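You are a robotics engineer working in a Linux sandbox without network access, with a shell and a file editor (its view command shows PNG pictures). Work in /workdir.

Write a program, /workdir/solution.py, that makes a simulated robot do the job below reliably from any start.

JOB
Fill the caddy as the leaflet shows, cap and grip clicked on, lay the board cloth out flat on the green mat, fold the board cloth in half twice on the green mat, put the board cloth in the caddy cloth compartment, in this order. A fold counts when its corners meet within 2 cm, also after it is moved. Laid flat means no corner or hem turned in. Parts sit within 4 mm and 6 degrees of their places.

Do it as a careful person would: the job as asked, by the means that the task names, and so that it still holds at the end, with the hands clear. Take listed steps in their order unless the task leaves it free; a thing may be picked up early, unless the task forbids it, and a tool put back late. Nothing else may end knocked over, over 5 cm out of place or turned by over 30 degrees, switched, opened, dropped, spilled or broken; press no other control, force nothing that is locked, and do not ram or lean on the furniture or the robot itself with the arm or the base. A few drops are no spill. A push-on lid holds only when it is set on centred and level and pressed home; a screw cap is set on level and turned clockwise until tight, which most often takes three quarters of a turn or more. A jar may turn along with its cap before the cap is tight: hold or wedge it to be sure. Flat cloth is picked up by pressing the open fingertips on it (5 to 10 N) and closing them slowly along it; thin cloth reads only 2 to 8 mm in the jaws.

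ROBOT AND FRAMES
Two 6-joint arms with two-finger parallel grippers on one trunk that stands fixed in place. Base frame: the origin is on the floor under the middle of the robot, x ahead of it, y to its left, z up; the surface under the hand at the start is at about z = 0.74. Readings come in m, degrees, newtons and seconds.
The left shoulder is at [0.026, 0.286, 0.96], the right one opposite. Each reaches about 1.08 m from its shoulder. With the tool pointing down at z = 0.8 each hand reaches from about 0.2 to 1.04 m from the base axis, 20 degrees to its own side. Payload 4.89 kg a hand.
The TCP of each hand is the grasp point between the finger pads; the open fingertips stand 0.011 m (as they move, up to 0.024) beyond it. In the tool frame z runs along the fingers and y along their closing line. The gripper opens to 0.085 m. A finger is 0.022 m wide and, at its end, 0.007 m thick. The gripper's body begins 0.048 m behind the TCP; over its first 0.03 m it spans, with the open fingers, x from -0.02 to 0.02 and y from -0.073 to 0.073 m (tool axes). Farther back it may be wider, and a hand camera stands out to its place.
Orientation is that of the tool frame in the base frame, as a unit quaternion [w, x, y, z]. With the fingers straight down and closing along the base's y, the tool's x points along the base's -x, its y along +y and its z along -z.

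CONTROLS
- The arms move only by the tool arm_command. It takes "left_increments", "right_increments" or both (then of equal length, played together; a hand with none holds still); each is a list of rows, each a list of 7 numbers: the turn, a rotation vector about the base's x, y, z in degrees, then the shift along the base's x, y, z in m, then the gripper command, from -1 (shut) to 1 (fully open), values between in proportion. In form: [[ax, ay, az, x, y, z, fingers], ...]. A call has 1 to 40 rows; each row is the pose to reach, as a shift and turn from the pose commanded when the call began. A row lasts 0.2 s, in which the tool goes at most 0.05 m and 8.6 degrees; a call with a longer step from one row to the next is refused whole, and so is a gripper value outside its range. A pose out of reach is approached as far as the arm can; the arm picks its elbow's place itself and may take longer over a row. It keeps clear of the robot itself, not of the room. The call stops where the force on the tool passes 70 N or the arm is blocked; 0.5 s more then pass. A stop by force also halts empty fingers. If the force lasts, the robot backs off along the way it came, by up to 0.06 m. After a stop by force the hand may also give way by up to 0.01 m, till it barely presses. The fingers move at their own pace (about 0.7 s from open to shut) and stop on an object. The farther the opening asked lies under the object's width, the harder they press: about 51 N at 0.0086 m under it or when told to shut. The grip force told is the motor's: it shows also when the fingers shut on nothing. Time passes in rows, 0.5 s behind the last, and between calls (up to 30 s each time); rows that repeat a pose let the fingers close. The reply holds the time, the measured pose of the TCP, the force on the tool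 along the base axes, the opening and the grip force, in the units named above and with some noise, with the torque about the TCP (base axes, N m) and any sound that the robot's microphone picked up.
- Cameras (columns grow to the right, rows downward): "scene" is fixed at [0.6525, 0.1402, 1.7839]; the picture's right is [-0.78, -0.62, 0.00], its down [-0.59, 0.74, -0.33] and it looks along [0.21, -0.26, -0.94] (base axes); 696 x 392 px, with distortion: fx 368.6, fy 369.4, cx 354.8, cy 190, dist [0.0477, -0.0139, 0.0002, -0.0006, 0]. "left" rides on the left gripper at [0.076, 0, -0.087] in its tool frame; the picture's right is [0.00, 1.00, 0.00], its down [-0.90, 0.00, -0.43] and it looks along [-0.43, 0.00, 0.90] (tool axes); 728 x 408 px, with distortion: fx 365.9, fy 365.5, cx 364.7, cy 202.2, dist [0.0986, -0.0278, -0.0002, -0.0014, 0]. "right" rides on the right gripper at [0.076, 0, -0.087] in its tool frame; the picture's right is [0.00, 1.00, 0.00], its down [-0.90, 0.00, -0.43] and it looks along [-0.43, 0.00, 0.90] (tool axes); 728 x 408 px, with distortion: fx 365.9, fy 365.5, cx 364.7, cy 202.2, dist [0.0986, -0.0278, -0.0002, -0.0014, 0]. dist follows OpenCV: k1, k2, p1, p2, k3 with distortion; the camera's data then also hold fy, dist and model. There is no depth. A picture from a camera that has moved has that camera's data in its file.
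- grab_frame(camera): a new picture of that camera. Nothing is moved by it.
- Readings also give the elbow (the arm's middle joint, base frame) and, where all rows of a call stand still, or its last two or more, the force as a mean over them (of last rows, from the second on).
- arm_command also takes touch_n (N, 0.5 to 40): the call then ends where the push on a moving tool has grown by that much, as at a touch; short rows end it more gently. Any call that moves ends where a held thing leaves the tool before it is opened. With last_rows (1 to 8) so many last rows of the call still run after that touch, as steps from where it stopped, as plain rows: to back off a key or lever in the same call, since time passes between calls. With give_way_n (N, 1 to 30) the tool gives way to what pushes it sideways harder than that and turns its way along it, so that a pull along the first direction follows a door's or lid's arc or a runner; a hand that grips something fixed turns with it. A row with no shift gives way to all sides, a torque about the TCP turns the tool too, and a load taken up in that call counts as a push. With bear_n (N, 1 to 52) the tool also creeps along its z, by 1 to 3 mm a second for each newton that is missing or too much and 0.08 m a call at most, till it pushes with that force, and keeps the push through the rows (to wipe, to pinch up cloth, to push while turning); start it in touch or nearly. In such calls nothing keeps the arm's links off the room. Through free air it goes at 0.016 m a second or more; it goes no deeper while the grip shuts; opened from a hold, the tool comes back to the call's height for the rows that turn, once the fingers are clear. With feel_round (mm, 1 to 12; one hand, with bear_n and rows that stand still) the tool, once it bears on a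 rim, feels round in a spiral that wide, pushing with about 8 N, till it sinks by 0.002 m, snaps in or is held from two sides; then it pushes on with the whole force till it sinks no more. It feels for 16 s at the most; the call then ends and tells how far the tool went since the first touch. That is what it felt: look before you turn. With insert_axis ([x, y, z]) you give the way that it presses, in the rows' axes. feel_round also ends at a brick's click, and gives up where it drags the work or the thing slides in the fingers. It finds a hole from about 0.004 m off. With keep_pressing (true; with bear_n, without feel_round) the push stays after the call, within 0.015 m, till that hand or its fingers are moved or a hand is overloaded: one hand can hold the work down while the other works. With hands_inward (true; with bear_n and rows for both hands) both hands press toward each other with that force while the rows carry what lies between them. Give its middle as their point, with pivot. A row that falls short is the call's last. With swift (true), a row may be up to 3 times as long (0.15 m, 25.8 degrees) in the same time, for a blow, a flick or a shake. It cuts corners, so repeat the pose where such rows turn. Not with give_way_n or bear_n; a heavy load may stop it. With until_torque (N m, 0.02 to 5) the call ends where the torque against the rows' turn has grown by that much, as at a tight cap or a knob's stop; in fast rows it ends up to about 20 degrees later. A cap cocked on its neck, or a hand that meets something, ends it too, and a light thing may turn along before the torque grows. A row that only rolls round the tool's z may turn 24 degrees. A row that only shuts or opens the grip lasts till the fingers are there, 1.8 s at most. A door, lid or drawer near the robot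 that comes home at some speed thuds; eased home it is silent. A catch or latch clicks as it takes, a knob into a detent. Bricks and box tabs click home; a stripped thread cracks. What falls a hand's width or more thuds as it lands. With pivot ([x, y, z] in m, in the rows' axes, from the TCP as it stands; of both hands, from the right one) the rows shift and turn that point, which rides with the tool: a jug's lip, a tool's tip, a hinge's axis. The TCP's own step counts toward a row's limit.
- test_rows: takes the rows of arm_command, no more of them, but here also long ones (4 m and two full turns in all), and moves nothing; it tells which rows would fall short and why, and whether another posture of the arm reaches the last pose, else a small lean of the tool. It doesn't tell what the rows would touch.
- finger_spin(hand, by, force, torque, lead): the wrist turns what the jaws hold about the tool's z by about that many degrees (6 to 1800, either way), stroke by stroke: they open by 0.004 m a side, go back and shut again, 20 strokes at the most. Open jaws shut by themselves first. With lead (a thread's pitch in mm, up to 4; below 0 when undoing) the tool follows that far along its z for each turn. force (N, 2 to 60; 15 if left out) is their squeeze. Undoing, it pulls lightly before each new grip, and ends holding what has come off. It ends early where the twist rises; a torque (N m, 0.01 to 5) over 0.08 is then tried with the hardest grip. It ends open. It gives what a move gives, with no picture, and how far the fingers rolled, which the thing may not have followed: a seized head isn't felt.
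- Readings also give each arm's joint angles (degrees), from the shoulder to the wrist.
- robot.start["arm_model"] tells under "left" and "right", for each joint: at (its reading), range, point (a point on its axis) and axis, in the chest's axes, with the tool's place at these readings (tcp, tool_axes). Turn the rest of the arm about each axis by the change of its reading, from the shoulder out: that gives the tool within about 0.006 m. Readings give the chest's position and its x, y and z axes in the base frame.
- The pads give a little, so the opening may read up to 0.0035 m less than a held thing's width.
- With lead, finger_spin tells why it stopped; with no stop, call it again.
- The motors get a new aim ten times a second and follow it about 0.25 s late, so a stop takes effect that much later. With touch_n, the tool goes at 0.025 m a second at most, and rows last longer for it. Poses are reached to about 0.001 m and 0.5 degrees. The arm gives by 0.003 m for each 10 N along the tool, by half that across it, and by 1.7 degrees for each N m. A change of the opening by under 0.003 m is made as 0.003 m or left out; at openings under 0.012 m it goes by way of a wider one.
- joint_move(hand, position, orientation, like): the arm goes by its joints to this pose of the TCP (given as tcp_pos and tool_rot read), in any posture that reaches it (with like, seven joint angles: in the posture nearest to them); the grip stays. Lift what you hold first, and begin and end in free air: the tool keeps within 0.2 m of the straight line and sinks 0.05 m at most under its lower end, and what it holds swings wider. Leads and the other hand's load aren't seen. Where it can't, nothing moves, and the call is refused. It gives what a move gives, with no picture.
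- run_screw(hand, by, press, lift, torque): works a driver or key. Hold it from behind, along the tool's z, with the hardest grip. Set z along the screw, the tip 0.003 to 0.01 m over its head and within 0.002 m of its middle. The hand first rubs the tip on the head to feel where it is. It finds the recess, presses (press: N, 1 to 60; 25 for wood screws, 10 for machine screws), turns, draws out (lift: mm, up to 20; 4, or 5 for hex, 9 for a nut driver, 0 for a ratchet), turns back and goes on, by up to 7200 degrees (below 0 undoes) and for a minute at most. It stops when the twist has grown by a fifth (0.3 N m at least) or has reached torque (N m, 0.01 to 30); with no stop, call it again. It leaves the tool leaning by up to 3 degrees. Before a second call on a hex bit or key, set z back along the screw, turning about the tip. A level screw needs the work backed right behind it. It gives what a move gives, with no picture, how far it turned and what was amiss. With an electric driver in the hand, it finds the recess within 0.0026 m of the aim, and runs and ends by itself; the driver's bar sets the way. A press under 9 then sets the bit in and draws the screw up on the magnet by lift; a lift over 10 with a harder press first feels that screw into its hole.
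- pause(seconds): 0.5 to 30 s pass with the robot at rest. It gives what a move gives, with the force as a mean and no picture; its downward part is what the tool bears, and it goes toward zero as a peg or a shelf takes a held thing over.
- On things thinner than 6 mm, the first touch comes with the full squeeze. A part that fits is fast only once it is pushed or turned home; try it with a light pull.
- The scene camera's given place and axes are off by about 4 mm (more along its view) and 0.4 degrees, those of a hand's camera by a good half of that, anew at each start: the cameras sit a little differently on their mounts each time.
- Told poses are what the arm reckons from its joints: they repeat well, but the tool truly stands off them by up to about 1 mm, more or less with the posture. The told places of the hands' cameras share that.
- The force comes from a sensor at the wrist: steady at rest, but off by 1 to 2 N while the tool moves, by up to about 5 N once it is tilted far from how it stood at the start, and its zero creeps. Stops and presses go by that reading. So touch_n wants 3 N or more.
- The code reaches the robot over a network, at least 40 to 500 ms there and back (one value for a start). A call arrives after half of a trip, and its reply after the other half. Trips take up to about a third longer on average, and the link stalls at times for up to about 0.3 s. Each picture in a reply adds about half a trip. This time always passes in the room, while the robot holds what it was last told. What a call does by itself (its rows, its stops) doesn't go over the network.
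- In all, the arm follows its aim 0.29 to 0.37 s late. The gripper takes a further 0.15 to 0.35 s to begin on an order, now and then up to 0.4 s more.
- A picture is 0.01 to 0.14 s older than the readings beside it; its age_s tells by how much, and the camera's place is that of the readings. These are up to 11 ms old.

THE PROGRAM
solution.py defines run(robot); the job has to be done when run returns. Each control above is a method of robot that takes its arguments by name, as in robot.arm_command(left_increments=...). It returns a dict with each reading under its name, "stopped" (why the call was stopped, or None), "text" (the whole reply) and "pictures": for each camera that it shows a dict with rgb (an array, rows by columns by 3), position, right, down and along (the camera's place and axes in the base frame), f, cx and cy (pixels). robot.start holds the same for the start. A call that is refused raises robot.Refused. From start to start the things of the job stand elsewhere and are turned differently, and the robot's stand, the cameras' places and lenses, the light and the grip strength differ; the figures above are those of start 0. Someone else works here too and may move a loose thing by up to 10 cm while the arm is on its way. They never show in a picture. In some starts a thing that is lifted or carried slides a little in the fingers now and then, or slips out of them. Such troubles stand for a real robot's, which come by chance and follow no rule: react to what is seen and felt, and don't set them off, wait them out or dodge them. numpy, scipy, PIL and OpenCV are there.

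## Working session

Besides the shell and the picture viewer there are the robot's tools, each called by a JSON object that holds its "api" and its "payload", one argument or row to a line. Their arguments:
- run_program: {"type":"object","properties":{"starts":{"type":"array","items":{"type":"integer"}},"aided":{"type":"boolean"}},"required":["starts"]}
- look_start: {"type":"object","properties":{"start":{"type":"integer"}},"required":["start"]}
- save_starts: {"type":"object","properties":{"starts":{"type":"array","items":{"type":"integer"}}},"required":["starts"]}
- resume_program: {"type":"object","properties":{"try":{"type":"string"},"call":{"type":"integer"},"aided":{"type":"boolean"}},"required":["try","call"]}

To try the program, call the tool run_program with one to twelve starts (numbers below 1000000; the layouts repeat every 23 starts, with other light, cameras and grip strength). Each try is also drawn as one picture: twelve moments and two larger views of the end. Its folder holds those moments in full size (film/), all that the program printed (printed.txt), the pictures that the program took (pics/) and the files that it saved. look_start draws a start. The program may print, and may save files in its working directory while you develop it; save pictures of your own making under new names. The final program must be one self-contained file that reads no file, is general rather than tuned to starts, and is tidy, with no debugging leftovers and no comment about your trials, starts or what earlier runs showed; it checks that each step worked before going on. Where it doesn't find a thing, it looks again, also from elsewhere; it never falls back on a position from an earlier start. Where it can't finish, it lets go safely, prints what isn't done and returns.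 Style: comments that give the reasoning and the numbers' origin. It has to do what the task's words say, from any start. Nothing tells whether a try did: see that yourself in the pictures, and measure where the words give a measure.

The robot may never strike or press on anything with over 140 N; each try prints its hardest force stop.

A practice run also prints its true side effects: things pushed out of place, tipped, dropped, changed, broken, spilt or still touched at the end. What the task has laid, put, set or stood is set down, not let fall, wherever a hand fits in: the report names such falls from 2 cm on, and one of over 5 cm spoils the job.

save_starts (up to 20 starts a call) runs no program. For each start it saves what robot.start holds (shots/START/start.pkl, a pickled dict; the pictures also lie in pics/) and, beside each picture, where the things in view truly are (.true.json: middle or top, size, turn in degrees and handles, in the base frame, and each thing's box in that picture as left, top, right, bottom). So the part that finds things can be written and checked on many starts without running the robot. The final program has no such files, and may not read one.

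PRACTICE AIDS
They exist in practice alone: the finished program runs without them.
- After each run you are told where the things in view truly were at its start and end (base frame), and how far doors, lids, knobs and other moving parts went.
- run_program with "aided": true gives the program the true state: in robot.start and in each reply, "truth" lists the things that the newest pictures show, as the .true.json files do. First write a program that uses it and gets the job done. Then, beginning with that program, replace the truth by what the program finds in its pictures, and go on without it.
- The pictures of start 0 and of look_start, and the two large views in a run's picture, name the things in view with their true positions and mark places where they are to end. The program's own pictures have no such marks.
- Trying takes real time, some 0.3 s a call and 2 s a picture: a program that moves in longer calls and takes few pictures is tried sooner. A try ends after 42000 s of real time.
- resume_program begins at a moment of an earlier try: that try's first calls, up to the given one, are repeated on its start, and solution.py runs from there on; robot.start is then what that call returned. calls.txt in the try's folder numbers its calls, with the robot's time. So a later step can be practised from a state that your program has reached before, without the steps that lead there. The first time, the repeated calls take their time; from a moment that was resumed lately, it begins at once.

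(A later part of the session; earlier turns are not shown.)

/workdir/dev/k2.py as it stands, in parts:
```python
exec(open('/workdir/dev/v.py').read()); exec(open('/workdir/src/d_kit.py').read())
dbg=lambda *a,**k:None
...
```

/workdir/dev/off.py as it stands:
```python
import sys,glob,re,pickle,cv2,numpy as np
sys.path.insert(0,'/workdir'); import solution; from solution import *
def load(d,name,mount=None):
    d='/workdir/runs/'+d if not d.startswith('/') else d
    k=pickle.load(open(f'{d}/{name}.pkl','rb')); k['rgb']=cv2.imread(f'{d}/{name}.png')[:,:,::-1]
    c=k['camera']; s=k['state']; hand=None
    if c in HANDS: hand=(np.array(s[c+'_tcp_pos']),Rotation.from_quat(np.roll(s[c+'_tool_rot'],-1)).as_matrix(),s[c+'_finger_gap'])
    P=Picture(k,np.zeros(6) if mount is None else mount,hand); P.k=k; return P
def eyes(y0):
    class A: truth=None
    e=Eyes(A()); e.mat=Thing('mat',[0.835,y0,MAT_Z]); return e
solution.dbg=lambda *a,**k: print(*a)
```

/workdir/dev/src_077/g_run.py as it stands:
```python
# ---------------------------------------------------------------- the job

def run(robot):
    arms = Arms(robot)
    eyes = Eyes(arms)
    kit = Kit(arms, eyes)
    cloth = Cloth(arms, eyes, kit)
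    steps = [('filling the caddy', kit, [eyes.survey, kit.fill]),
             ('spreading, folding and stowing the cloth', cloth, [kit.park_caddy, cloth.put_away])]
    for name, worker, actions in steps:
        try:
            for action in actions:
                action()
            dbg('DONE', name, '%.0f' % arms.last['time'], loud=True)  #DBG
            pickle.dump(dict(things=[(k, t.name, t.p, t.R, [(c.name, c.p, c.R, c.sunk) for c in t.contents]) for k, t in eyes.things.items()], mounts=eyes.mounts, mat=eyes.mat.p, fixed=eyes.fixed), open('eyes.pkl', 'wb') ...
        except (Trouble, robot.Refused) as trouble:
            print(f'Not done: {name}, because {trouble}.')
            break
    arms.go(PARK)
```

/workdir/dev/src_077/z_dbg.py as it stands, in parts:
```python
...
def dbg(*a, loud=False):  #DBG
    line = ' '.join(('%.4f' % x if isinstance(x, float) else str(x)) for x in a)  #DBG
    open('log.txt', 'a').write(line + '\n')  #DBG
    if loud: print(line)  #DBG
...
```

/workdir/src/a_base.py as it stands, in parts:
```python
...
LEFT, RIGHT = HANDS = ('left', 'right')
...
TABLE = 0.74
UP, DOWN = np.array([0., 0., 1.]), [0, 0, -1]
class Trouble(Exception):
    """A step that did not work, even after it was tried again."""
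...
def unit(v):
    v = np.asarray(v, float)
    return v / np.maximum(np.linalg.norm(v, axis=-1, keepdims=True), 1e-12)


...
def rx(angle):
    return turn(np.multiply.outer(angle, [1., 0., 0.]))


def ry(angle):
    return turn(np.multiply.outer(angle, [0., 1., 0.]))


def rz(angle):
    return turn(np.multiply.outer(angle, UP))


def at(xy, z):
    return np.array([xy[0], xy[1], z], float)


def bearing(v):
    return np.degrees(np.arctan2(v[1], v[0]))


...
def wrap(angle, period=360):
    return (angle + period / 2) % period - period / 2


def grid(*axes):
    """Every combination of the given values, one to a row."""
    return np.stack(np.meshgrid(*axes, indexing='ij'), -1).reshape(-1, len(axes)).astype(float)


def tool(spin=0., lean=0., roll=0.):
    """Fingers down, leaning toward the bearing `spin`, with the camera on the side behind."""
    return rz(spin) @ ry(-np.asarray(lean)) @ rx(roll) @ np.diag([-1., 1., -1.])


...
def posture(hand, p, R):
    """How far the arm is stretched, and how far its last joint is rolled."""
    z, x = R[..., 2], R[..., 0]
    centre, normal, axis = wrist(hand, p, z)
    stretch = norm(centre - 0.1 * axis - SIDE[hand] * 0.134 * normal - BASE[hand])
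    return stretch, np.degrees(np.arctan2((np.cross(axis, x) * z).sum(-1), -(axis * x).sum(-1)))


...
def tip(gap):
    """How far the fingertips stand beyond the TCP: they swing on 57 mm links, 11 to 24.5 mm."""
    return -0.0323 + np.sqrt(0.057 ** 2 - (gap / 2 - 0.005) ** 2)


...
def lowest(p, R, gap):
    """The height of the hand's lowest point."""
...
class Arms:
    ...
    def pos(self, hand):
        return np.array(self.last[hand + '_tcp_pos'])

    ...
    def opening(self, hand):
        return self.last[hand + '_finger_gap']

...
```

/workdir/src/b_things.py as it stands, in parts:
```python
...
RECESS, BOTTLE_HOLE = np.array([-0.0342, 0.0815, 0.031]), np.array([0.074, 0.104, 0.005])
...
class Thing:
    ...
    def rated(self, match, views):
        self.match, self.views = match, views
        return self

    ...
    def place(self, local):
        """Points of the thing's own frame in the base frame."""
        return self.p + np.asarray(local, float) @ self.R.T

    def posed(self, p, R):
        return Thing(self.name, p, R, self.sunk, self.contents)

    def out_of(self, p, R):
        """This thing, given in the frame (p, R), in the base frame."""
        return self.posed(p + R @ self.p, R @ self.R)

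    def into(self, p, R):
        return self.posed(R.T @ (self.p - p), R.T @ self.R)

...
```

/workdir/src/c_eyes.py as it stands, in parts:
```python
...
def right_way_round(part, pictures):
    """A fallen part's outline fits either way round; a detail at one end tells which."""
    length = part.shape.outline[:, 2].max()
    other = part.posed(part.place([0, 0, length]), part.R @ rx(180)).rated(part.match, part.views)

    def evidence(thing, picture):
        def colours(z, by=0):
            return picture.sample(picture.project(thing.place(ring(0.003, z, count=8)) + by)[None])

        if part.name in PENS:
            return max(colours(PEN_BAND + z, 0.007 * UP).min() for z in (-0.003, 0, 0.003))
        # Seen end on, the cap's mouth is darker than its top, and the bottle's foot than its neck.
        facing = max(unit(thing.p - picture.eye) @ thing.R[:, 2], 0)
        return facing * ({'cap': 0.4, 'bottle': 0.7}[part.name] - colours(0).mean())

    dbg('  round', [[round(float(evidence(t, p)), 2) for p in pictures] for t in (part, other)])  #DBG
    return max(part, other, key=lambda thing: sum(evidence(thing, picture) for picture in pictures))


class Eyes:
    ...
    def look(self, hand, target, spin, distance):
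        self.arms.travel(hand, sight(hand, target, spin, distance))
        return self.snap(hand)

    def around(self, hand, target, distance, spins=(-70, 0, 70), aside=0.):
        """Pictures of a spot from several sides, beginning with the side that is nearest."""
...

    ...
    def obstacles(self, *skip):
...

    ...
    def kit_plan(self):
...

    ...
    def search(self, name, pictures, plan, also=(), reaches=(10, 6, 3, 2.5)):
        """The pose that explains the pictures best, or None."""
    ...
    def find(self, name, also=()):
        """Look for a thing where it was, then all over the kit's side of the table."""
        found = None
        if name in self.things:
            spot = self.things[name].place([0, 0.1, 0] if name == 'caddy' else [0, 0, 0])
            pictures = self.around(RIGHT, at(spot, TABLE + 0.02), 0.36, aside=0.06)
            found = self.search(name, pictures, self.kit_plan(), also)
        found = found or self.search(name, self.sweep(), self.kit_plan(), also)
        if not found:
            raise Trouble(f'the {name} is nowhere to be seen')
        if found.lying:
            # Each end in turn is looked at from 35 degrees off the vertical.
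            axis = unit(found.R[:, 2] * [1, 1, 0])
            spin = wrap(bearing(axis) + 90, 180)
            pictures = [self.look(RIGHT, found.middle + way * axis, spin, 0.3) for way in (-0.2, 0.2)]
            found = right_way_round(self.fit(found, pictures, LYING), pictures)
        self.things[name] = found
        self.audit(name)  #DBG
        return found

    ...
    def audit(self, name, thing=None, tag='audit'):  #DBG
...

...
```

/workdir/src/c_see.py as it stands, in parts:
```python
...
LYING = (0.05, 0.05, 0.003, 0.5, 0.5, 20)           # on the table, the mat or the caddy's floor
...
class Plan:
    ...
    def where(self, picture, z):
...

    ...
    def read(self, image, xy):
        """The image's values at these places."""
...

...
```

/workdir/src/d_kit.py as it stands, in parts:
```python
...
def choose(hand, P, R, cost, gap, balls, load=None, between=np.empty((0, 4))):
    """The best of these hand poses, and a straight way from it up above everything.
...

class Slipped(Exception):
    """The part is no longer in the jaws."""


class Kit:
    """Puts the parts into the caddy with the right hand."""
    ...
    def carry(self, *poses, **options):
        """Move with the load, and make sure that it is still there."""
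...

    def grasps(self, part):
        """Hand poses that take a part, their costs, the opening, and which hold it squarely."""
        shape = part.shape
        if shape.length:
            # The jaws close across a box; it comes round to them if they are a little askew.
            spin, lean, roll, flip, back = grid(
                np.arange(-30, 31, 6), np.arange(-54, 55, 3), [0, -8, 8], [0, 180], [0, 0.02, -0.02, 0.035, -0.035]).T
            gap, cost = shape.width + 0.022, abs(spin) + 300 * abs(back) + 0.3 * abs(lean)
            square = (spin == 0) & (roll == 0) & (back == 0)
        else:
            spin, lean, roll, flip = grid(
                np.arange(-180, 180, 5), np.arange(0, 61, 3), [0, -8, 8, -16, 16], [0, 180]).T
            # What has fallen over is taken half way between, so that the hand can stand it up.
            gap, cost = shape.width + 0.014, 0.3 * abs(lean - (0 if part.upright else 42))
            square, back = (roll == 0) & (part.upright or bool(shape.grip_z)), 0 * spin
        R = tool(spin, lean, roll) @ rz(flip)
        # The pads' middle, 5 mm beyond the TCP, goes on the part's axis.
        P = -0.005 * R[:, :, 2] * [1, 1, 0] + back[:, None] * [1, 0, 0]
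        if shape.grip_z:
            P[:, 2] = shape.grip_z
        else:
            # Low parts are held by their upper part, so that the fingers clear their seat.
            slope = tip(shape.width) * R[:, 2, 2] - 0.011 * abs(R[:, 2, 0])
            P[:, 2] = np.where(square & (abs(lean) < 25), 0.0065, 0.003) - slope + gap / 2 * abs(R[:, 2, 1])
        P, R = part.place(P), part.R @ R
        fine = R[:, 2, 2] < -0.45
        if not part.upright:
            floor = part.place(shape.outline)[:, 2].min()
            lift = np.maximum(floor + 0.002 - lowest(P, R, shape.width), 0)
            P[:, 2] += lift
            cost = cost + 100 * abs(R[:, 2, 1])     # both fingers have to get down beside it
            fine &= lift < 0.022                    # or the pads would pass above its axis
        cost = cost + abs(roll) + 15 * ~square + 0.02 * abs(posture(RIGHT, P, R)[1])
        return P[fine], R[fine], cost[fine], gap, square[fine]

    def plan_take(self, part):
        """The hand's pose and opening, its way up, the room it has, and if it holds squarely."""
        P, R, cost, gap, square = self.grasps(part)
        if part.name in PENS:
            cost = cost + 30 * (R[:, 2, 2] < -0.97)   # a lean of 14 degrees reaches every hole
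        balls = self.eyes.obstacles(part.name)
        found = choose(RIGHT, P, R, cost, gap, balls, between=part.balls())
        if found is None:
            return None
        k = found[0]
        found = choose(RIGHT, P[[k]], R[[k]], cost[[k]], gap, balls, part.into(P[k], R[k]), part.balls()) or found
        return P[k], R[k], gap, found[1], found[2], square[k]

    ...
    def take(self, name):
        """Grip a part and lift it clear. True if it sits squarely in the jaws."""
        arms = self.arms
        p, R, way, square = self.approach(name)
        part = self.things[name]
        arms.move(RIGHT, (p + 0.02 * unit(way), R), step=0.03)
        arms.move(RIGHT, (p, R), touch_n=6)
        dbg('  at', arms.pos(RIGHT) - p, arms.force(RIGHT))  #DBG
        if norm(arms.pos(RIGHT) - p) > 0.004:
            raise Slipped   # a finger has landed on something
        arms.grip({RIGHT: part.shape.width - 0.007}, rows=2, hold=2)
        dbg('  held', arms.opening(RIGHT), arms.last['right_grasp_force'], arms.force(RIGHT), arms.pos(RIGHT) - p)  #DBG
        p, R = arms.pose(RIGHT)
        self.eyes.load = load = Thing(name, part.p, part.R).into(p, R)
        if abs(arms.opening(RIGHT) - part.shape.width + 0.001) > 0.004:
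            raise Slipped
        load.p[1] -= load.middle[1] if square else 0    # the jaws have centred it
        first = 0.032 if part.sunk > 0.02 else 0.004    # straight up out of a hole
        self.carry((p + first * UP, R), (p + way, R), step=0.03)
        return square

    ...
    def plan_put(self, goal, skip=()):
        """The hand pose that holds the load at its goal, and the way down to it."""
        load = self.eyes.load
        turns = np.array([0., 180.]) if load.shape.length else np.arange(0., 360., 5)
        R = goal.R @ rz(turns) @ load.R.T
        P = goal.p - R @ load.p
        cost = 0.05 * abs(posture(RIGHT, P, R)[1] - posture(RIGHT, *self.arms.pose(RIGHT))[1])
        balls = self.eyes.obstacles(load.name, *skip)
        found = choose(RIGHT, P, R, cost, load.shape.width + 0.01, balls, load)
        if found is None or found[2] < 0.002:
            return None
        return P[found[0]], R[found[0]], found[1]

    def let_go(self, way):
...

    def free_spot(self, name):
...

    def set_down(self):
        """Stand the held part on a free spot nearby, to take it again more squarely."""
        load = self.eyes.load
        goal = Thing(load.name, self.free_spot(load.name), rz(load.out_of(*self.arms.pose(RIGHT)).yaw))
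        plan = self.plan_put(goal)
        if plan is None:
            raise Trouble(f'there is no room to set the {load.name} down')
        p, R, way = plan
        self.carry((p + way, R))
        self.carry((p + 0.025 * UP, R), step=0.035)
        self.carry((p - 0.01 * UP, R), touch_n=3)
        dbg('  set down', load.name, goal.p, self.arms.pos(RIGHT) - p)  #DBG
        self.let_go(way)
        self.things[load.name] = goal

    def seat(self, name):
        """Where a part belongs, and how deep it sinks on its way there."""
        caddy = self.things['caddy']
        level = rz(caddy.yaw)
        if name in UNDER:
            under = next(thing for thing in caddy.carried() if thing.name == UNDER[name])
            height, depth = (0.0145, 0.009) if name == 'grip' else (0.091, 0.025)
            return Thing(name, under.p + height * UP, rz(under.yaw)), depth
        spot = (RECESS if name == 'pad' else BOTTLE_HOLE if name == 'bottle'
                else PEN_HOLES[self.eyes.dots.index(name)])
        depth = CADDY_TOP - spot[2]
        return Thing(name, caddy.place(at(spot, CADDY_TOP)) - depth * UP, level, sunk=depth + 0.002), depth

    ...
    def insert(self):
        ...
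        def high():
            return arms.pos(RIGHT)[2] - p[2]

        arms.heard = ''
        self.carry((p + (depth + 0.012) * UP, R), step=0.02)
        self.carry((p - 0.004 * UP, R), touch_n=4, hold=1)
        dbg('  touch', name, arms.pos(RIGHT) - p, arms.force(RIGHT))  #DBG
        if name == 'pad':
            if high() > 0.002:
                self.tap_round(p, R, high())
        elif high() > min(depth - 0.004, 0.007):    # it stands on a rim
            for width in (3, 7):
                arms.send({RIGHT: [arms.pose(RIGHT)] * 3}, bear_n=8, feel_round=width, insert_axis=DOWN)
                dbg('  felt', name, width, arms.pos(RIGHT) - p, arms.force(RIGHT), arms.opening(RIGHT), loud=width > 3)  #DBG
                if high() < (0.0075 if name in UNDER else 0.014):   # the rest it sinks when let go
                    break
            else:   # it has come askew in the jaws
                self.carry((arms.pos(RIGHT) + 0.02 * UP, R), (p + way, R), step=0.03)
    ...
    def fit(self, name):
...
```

View /workdir/dev/a.png

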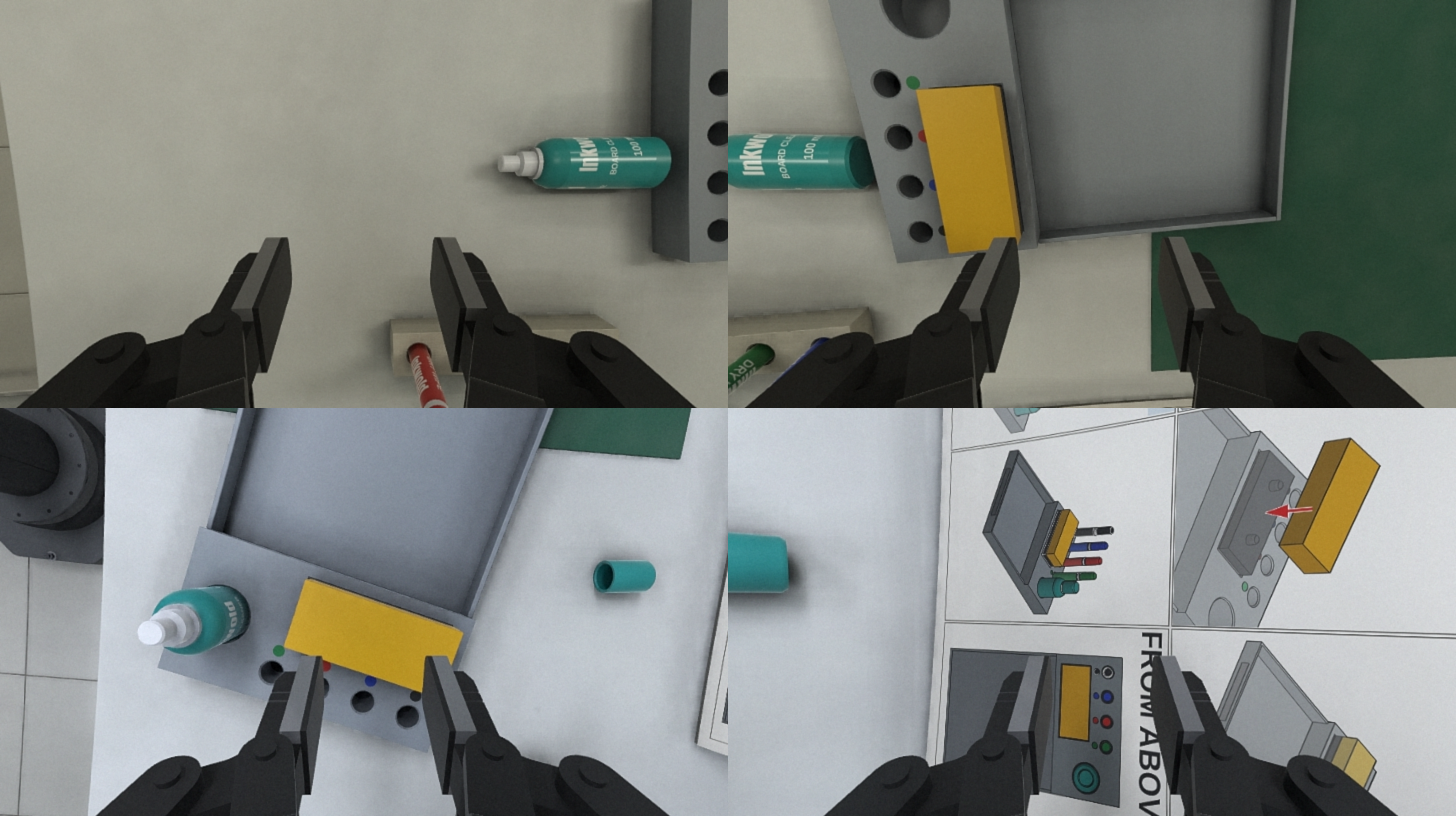

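```bash
cd /workdir; python3 - <<'E'
s=open('src/c_eyes.py').read()
s=s.replace('''    other = part.posed(part.place([0, 0, length]), part.R @ rx(180)).rated(part.match, part.views)
''','''    other = fit(part.posed(part.place([0, 0, length]), part.R @ rx(180)), pictures, LYING, reaches=(12, 8, 5, 3))
''')
s=s.replace("- colours(0).mean())","- colours(-0.3 * facing * part.shape.width).mean())")
a=s.index("        if found.lying:"); b=s.index("        self.things[name] = found\n        self.audit(name)")
s=s[:a]+'''        if not found.upright:
            # It is looked at once more from close by, and toward each end; not from where the leaflet stands.
            axis, middle = np.cross(found.across, UP), found.middle
            pictures = self.around(RIGHT, middle, 0.33, aside=0.06) + [
                self.look(RIGHT, spot, wrap(bearing(found.across), 180), 0.33)
                for spot in (middle - 0.17 * axis, middle + 0.17 * axis) if spot[0] < 1.05]
            found = self.search(name, pictures, self.kit_plan(), [found]) or found
            if found.lying and not found.shape.length:
                found = right_way_round(found, pictures)
'''+s[b:]
open('src/c_eyes.py','w').write(s)

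s=open('src/d_kit.py').read()
a=s.index("    def grasps(self, part):"); b=s.index("    def plan_take")
s=s[:a]+'''    def grasps(self, part):
        """Hand poses that take a part, their costs, the opening, and which hold it squarely."""
        shape = part.shape
        if shape.length:
            spin, lean, roll, flip, off = grid(
                np.arange(-30, 31, 6), np.arange(-54, 55, 3), [0, -8, 8], [0, 180], [0, 0.02, -0.02, 0.035, -0.035]).T
            cost, square = abs(spin) + 0.3 * abs(lean), spin == 0
        elif part.upright:
            spin, lean, roll, flip, off = grid(
                np.arange(-180, 180, 5), np.arange(0, 61, 3), [0, -8, 8, -16, 16], [0, 180], [0]).T
            cost, square = 0.3 * lean, True
        else:
            # What has fallen over is best taken aslant from its top, so that the hand can stand it up.
            spin, lean, roll, flip, off = grid(
                np.arange(-180, 180, 6), np.arange(12, 151, 6), np.arange(-32, 33, 8), [0, 180],
                [0, -0.25 * shape.height, -0.5 * shape.height] if shape.grip_z else [0]).T
            cost, square = 0.3 * abs(lean - 42), (lean <= 60) & bool(shape.grip_z)
        gap = shape.width + (0.014 if part.upright and not shape.length else 0.022)
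        square = square & (roll == 0) & (off == 0)
        R = tool(spin, lean, roll) @ rz(flip)
        # The pads' middle, 5 mm beyond the TCP, goes on the part's axis.
        P = -0.005 * R[:, :, 2] * [1, 1, 0]
        if shape.grip_z:
            P[:, 2] = shape.grip_z + off
        elif part.lying:
            P[:, 2] = shape.height / 2 - 0.015 * R[:, 2, 2]
        else:
            # Low parts are held by their upper part, so that the fingers clear their seat.
            slope = tip(shape.width) * R[:, 2, 2] - 0.011 * abs(R[:, 2, 0])
            P[:, 2] = np.where(square & (abs(lean) < 25), 0.0065, 0.003) - slope + gap / 2 * abs(R[:, 2, 1])
            P[:, 0] += off
        P, R = part.place(P), part.R @ R
        fine = R[:, 2, 2] < -0.45
        if not part.upright:
            # The fingers are drawn back till they clear the table; their tips still have to pass its axis.
            floor = max(part.place(shape.outline)[:, 2].min(), TABLE)
            low = np.minimum(lowest(P, R, shape.width), lowest(P, R, gap))
            back = np.maximum(floor + 0.002 - low, 0) / np.maximum(-R[:, 2, 2], 0.1)
            P, fine = P - back[:, None] * R[:, :, 2], fine & (back < tip(shape.width) - 0.006)
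            cost = cost + 100 * abs(R[:, 2, 1])
        cost = cost + abs(roll) + 300 * abs(off) + 15 * ~square + 0.02 * abs(posture(RIGHT, P, R)[1])
        return P[fine], R[fine], cost[fine], gap, square[fine]

'''+s[b:]
s=s.replace('''        self.eyes.load = load = Thing(name, part.p, part.R).into(p, R)
        if abs(arms.opening(RIGHT) - part.shape.width + 0.001) > 0.004:
            raise Slipped
        load.p[1] -= load.middle[1] if square else 0    # the jaws have centred it
''','''        self.eyes.load = clamped(Thing(name, part.p, part.R).into(p, R))
        if abs(arms.opening(RIGHT) - part.shape.width + 0.001) > 0.004:
            raise Slipped
''')
s=s.replace('''class Slipped(Exception):''','''def clamped(part):
    """A part, in the tool's frame, once the closing jaws have brought it round and centred it."""
    closing, axis = np.array([0., 1., 0.]), part.R[:, 2]
    side = part.R[:, 1] * part.R[1, 1] if part.shape.length else closing - axis * axis[1]
    part = part.out_of(np.zeros(3), Rotation.align_vectors([closing], [unit(side)])[0].as_matrix())
    return part.posed(part.p - part.middle[1] * closing, part.R)


class Slipped(Exception):''')
a=s.index("    def set_down(self):"); b=s.index("    def seat(self")
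s=s[:a]+'''    def set_down(self):
        """Put the held part on a free spot nearby, to take it again more squarely.

        If the hand cannot stand it up, it lays it down with its top toward the robot, or to one side.
        """
        load = self.eyes.load
        name, spot, half = load.name, self.free_spot(load.name), load.shape.height / 2
        goals = [Thing(name, spot, rz(load.out_of(*self.arms.pose(RIGHT)).yaw))]
        if not load.shape.length:
            goals += [Thing(name, spot + load.shape.width / 2 * UP - half * R[:, 2], R)
                      for R in rz([180, 135, -135, 90, -90]) @ ry(90)]
        for goal in goals:
            if plan := self.plan_put(goal):
                break
        else:
            raise Trouble(f'there is no room to set the {name} down')
        p, R, way = plan
        self.carry((p + way, R))
        self.carry((p + 0.03 * UP, R), step=0.035)
        self.carry((p - 0.01 * UP, R), touch_n=3)
        dbg('  set down', load.name, goal.p, goal.R[:, 2], self.arms.pos(RIGHT) - p)  #DBG
        self.let_go(way)
        self.things[name] = goal

'''+s[b:]
s=s.replace('''        cost = 0.05 * abs(posture(RIGHT, P, R)[1] - posture(RIGHT, *self.arms.pose(RIGHT))[1])
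        balls = self.eyes.obstacles(load.name, *skip)
        found = choose(RIGHT, P, R, cost, load.shape.width + 0.01, balls, load)
        if found is None or found[2] < 0.002:
''','''        cost = 0.05 * abs(posture(RIGHT, P, R)[1] - posture(RIGHT, *self.arms.pose(RIGHT))[1]) + 100 * abs(R[:, 2, 1])
        gap = load.shape.width + 0.01
        P[:, 2] += np.maximum(TABLE + 0.002 - lowest(P, R, gap), 0).clip(max=0.004)
        found = choose(RIGHT, P, R, cost, gap, self.eyes.obstacles(load.name, *skip), load)
        if found is None or found[2] < 0.002 or R[found[0], 2, 2] > -0.3:
''')
s=s.replace("            if high() > 0.002:\n","            if high() > 0.0035:\n")
open('src/d_kit.py','w').write(s)
E
dev/b.sh g_run.py; cat > dev/x.py <<'E'
from off import *
import time,warnings
Y=[.058,.108,.108,.208,.108,.008,.108,.108,.058,.008,.108,.108,.058,.108,.108,.108,.108,.058,.108,.108,.108,.058,.108]
for d in sorted(glob.glob('/workdir/runs/078*')):
    L=open(d+'/log.txt').read().split('\n'); st=int(d.split('start')[1]); y0=Y[st%23]
    for i,l in enumerate(L):
        if l.startswith('  round'):
            name=re.match(r'\s+audit (.*) err',L[i+1])[1]
            names=[re.match(r'  pic (\w+)',x)[1] for x in L[i-6:i] if x.startswith('  pic')]
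            pics=[load(d,n) for n in names]; e=eyes(y0); T=[t for p in pics for t in p.k['truth']]; e.arms.truth=T
            c=[t for n in range(1,12) for t in load(d,glob.glob(d+'/v%03d*.png'%n)[0].split('/')[-1][:-4]).k['truth'] if t['name']=='kit caddy']+[t for t in T if t['name']=='kit caddy']
            t=c[-1]; e.things['caddy']=Thing('caddy',at(t['centre'],TABLE+.001),rz(t['yaw']),contents=(Thing('pad',RECESS),Thing('grip',RECESS+[0,0,.0145])))
            e.fixed=np.array([[.945,y0-.513+t,TABLE+.015,.019] for t in np.linspace(-.078,.078,13)])
            print('==',st,name); f=e.search(name,pics,e.kit_plan())
            if not f: continue
            f=right_way_round(f,pics); e.audit(name,f); e.things[name]=f
            class A:
                def pose(s,h): return s.q
            k=Kit(A(),e); t0=time.time(); r=k.plan_take(f)
            if r is None: print('  no plan'); continue
            print('  plan %.1fs'%(time.time()-t0),r[0],r[1][:,2].round(2),r[3:]); k.arms.q=r[:2]; e.load=clamped(f.into(*r[:2])); print('  load',e.load.p,e.load.R[:,2])
            spot=k.free_spot(name); print('  put',[bool(k.plan_put(g)) for g in [Thing(name,spot)]+[Thing(name,spot+f.shape.width/2*UP-f.shape.height/2*R[:,2],R) for R in rz([180,135,-135,90,-90])@ry(90)]])
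E
cd dev; python3 x.py 2>&1 | grep -v "  search"
```

```text
2159 ../solution.py
== 2 bottle
  round [[0.0, 0.0, 0.0, -0.09, -0.0], [0.0, 0.01, 0.09, 0.0, 0.19]]
    audit bottle err [-3.  -1.5 -0.1] tilt 90  BAD
  plan 0.3s [ 0.7903 -0.3668  0.7654] [ 0.02  0.74 -0.67] (array([0.    , 0.    , 0.1551]), np.float64(0.017555057854073373), np.True_)
  load [0.0484 0.     0.0619] [-0.6691 -0.     -0.7431]
  put [True, True, True, True, True, True]
== 2 bottle
  round [[-0.01, 0.02, 0.0, 0.0, -0.19], [0.0, 0.0, 0.0, 0.05, 0.0]]
    audit bottle err [-1.8 -1.2  2. ] tilt 90  
  plan 0.2s [ 0.8398 -0.4122  0.7675] [ 0.74 -0.04 -0.67] (array([0.    , 0.    , 0.1532]), np.float64(0.020030472059389237), np.True_)
  load [-0.0484 -0.      0.0619] [ 0.6691  0.     -0.7431]
  put [True, True, False, True, False, True]
== 3 bottle
  round [[0.0, 0.0, 0.0, -0.12, -0.0], [0.0, 0.0, 0.0, -0.0, 0.17]]
    audit bottle err [-1.5  0.6 -1.3] tilt 90  
  plan 0.3s [ 0.781  -0.2954  0.7654] [-0.29  0.68 -0.67] (array([0.    , 0.    , 0.1564]), np.float64(0.022792129814624786), np.True_)
  load [0.0484 0.     0.0637] [-0.6691 -0.     -0.7431]
  put [True, True, True, True, True, True]
== 34 cap
  round [[-0.02, 0.03, 0.06, 0.02, 0.0], [-0.0, -0.0, -0.0, -0.0, -0.0]]
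    audit cap err [ 0.5 -1.6  3.4] tilt 90  BAD
  plan 0.1s [ 0.9802 -0.1554  0.7723] [ 0.31  0.03 -0.95] (array([0.    , 0.    , 0.1511]), np.float64(0.02058405390381813), np.False_)
  load [0.0113 0.     0.0131] [-0.9511 -0.      0.309 ]
  put [False, True, True, True, True, True]
== 40 green pen
  round [[0.0, 0.16, 0.46, 0.0, 0.53], [0.0, 0.34, 0.45, 0.24, 0.24]]
    audit green pen err [  2.3   8.6 -21.9] tilt 69  BAD
  plan 0.1s [ 1.008  -0.3167  0.7699] [ 0.25 -0.18 -0.95] (array([-0.035 , -0.03  ,  0.1539]), np.float64(0.010212086889538027), np.False_)
  load [ 0.1165  0.     -0.0158] [-0.9511 -0.      0.309 ]
  put [False, True, True, True, True, True]
== 44 bottle
  round [[0.03, 0.13, 0.1, 0.15, 0.0], [0.0, 0.0, 0.0, 0.0, 0.0]]
    audit bottle err [ 0.1 -0.7 -2.8] tilt 90  
  plan 0.2s [ 1.0195 -0.2164  0.767 ] [ 0.31 -0.01 -0.95] (array([-0.015 ,  0.    ,  0.1578]), np.float64(0.015974262341856955), np.False_)
  load [ 0.0462  0.     -0.0048] [-0.9511 -0.      0.309 ]
  put [False, True, True, True, True, True]
== 6 bottle
  round [[0.0, 0.0, 0.0, 0.0, -0.0], [0.0, 0.02, 0.0, 0.0, 0.18]]
    audit bottle err [ 0.6 -1.1 -0.9] tilt 90  
  plan 0.2s [ 1.0255 -0.2909  0.7672] [ 0.37 -0.17 -0.92] (array([0.    , 0.    , 0.1559]), np.float64(0.02313955783843994), np.False_)
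  load [ 0.0713 -0.     -0.0228] [-0.9135  0.      0.4067]
  put [False, True, True, True, True, True]
== 8 bottle
  round [[0.05, 0.33, 0.33, 0.19, 0.0], [0.0, 0.0, 0.0, 0.0, 0.0]]
    audit bottle err [ 1.3  2.5 -3.4] tilt 90  BAD
  plan 0.1s [ 1.0622 -0.2365  0.7662] [ 0.47  0.48 -0.74] (array([0.    , 0.    , 0.1585]), np.float64(0.023866257667541503), np.False_)
  load [ 0.059  0.    -0.04 ] [-0.7431 -0.      0.6691]
  put [False, True, True, True, True, True]
```

```bash
cd /workdir; for r in 054 055 056 057 058; do echo == $r; cat runs/${r}_*/printed.txt | cut -c1-220 | head -24; done; ls runs/055_*; cat src/t_x.py | head -30
```

```text
== 054
0.6950000000000002 0.011500000000000205
0.055 8 0.0028
dart [[0.847, 0.083, 0.745], [0.848, 0.076, 0.743], [0.844, 0.078, 0.743], [0.794, 0.08, 0.748]] 0.2300 0.7830 sides [0.053 0.007 0.004 0.05 ] spread 0.0544
pulled [[0.695, 0.1, 0.745], [0.696, 0.093, 0.744], [0.69, 0.091, 0.743], [0.64, 0.093, 0.746]] 0.2400 0.7820 sides [0.055 0.007 0.006 0.05 ] spread 0.0560
0.5490000000000002 0.024500000000000216 [ 0.549 -0.055] [0.705 0.104]
edge [[0.696, 0.1, 0.745], [0.697, 0.094, 0.743], [0.69, 0.091, 0.743], [0.644, 0.1, 0.743]] 0.2700 0.7650 sides [0.052 0.006 0.008 0.047] spread 0.0533
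around [[0.696, 0.1, 0.745], [0.697, 0.094, 0.743], [0.69, 0.091, 0.743], [0.644, 0.1, 0.743]] 0.2700 0.7650 sides [0.052 0.006 0.008 0.047] spread 0.0533
[(0.0028, array([-0.13,  4.03,  3.03])), (0.004, array([-4.77, -3.47,  2.57]))]
faces [[0.691, 0.101, 0.746], [0.696, 0.094, 0.743], [0.689, 0.092, 0.743], [0.645, 0.101, 0.745]] 0.2700 0.7670 sides [0.046 0.009 0.007 0.045] spread 0.0515
hang [[0.694, 0.102, 0.808], [0.685, 0.093, 0.805], [0.684, 0.094, 0.81], [0.696, 0.072, 0.816]] 0.0700 0.9530 sides [0.031 0.013 0.005 0.026] spread 0.0311
down [[0.769, -0.219, 0.746], [0.769, -0.227, 0.745], [0.754, -0.225, 0.745], [0.767, -0.243, 0.749]] 0.2400 0.7890 sides [0.024 0.008 0.015 0.023] spread 0.0243
stowed [[0.77, -0.219, 0.745], [0.77, -0.228, 0.745], [0.754, -0.225, 0.745], [0.766, -0.239, 0.75]] 0.2700 0.7640 sides [0.021 0.009 0.016 0.019] spread 0.0210
== 055
[(array([0.7083, 0.069 , 0.7454]), array([-0.6, -0.1,  1.4]), array([ 0.05, -0.05,  0.03])), (array([ 0.709 , -0.0482,  0.7457]), array([-0.6, -0.1,  1.6]), array([-0.02,  0.01, -0.01]))]
touch [[0.849, 0.084, 0.743], [0.848, 0.076, 0.744], [0.844, 0.078, 0.743], [0.842, 0.076, 0.748]] 0.2700 0.7570 sides [0.012 0.008 0.005 0.006] spread 0.0117
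[(0.0064, array([0.7266, 0.0679, 0.7462])), (0.0072, array([ 0.727 , -0.048 ,  0.7466]))]
pinched [[0.848, 0.083, 0.745], [0.85, 0.076, 0.744], [0.844, 0.078, 0.743], [0.84, 0.076, 0.748]] 0.2400 0.7640 sides [0.011 0.007 0.006 0.007] spread 0.0110
hang [[0.831, 0.076, 0.785], [0.81, 0.077, 0.782], [0.809, 0.078, 0.78], [0.826, 0.065, 0.805]] 0.0900 0.9340 sides [0.023 0.021 0.002 0.033] spread 0.0329
over [[0.805, -0.232, 0.787], [0.785, -0.232, 0.786], [0.783, -0.23, 0.783], [0.801, -0.243, 0.808]] 0.0800 0.9370 sides [0.024 0.02  0.004 0.033] spread 0.0334
down [[0.795, -0.238, 0.745], [0.78, -0.23, 0.745], [0.77, -0.23, 0.745], [0.776, -0.245, 0.752]] 0.2500 0.7770 sides [0.021 0.017 0.01  0.018] spread 0.0262
stowed [[0.795, -0.237, 0.745], [0.78, -0.23, 0.745], [0.77, -0.229, 0.745], [0.776, -0.244, 0.753]] 0.2700 0.7660 sides [0.022 0.017 0.01  0.018] spread 0.0262
== 056
[(0.0, array([0.7167, 0.069 , 0.7456])), (0.0052, array([ 0.7153, -0.0485,  0.7463]))]
pinched [[0.848, 0.083, 0.744], [0.848, 0.076, 0.743], [0.844, 0.078, 0.743], [0.839, 0.076, 0.748]] 0.2600 0.7600 sides [0.012 0.007 0.004 0.007] spread 0.0121
hang [[0.808, 0.006, 0.743], [0.802, -0.008, 0.743], [0.789, -0.007, 0.746], [0.814, 0.004, 0.755]] 0.0900 0.9280 sides [0.014 0.015 0.013 0.029] spread 0.0288
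[0.0, 0.0032]
down [[0.829, -0.268, 0.772], [0.82, -0.276, 0.774], [0.791, -0.317, 0.751], [0.832, -0.282, 0.774]] 0.1000 0.9300 sides [0.014 0.012 0.055 0.059] spread 0.0655
stowed [[0.805, -0.277, 0.78], [0.804, -0.284, 0.775], [0.79, -0.289, 0.746], [0.798, -0.288, 0.768]] 0.2300 0.7840 sides [0.018 0.009 0.033 0.023] spread 0.0391
== 057
[(0.004, array([0.7413, 0.0665, 0.7469])), (0.0064, array([ 0.7417, -0.0463,  0.7473]))]
pinched [[0.837, 0.089, 0.743], [0.848, 0.077, 0.744], [0.844, 0.078, 0.743], [0.833, 0.082, 0.747]] 0.2100 0.7770 sides [0.009 0.016 0.004 0.012] spread 0.0163
hang [[0.836, 0.091, 0.82], [0.828, 0.086, 0.797], [0.827, 0.084, 0.79], [0.837, 0.073, 0.826]] 0.0800 0.9460 sides [0.019 0.025 0.007 0.039] spread 0.0389
[0.004, 0.0028]
down [[0.801, -0.212, 0.782], [0.793, -0.214, 0.767], [0.789, -0.214, 0.759], [0.801, -0.228, 0.79]] 0.0800 0.9140 sides [0.018 0.017 0.009 0.036] spread 0.0361
stowed [[0.799, -0.231, 0.747], [0.793, -0.215, 0.745], [0.781, -0.21, 0.745], [0.789, -0.247, 0.751]] 0.2300 0.7860 sides [0.019 0.017 0.013 0.038] spread 0.0383
== 058
[(0.0088, array([0.7295, 0.0682, 0.7449])), (0.0036, array([ 0.7295, -0.0478,  0.7458]))]
pinched [[0.849, 0.085, 0.743], [0.85, 0.076, 0.744], [0.844, 0.078, 0.743], [0.84, 0.08, 0.747]] 0.2300 0.7660 sides [0.011 0.009 0.006 0.006] spread 0.0112
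hang [[0.822, 0.07, 0.778], [0.799, 0.069, 0.777], [0.793, 0.068, 0.781], [0.814, 0.078, 0.804]] 0.0800 0.9350 sides [0.028 0.023 0.007 0.033] spread 0.0327
[0.008, 0.0036]
down [[0.795, -0.231, 0.745], [0.784, -0.238, 0.745], [0.763, -0.234, 0.745], [0.777, -0.229, 0.746]] 0.2600 0.7760 sides [0.018 0.013 0.021 0.015] spread 0.0321
stowed [[0.795, -0.231, 0.745], [0.784, -0.239, 0.745], [0.764, -0.234, 0.745], [0.776, -0.228, 0.746]] 0.2800 0.7740 sides [0.019 0.014 0.021 0.013] spread 0.0311
calls.txt
film.png
log.txt
printed.txt
solution.py
v001_left.pkl
v001_left.png
v002_left.pkl
v002_left.png
v003_left.pkl
v003_left.png
v004_scene.pkl
v004_scene.png
v005_left.pkl
v005_left.png
v006_right.pkl
v006_right.png
v007_scene.pkl
v007_scene.png
def run(robot):
    arms = Arms(robot); eyes = Eyes(arms); kit = Kit(arms, eyes)
    arms.go(PARK, hold=1); eyes.find_mat(eyes.snap('scene'))
    t = [t for t in arms.truth if t['name'] == 'kit caddy'][0]
    eyes.things['caddy'] = Thing('caddy', at(t['centre'], TABLE + 0.001), rz(t['yaw']))
    c = Cloth(arms, eyes, kit); c.calibrate()
    c.look([0.77, 0.02], 0.28, z=MAT_Z + 0.003)
    for f, d in ((10, 0.012), (25, 0.008), (25, 0.02)):
        xy = c.seen.inside(FAR_LEFT, d)
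        c.touch({LEFT: (xy, tool(-45))}, 0, over=0.03)
        arms.grip({LEFT: 0}, rows=1, hold=12, bear_n=f, insert_axis=DOWN); print(arms.force(LEFT))
        arms.shift(LEFT, 0.1 * UP, hold=3); print(f, d, np.round(c.truth('pressed', LEFT), 3), c.C.tolist())
    c.look([0.77, 0.02], 0.28, z=MAT_Z + 0.003)
    arms.travel(LEFT, PARK[LEFT])
    c.pull_to_edge(); c.stow()
    arms.go(PARK)
```

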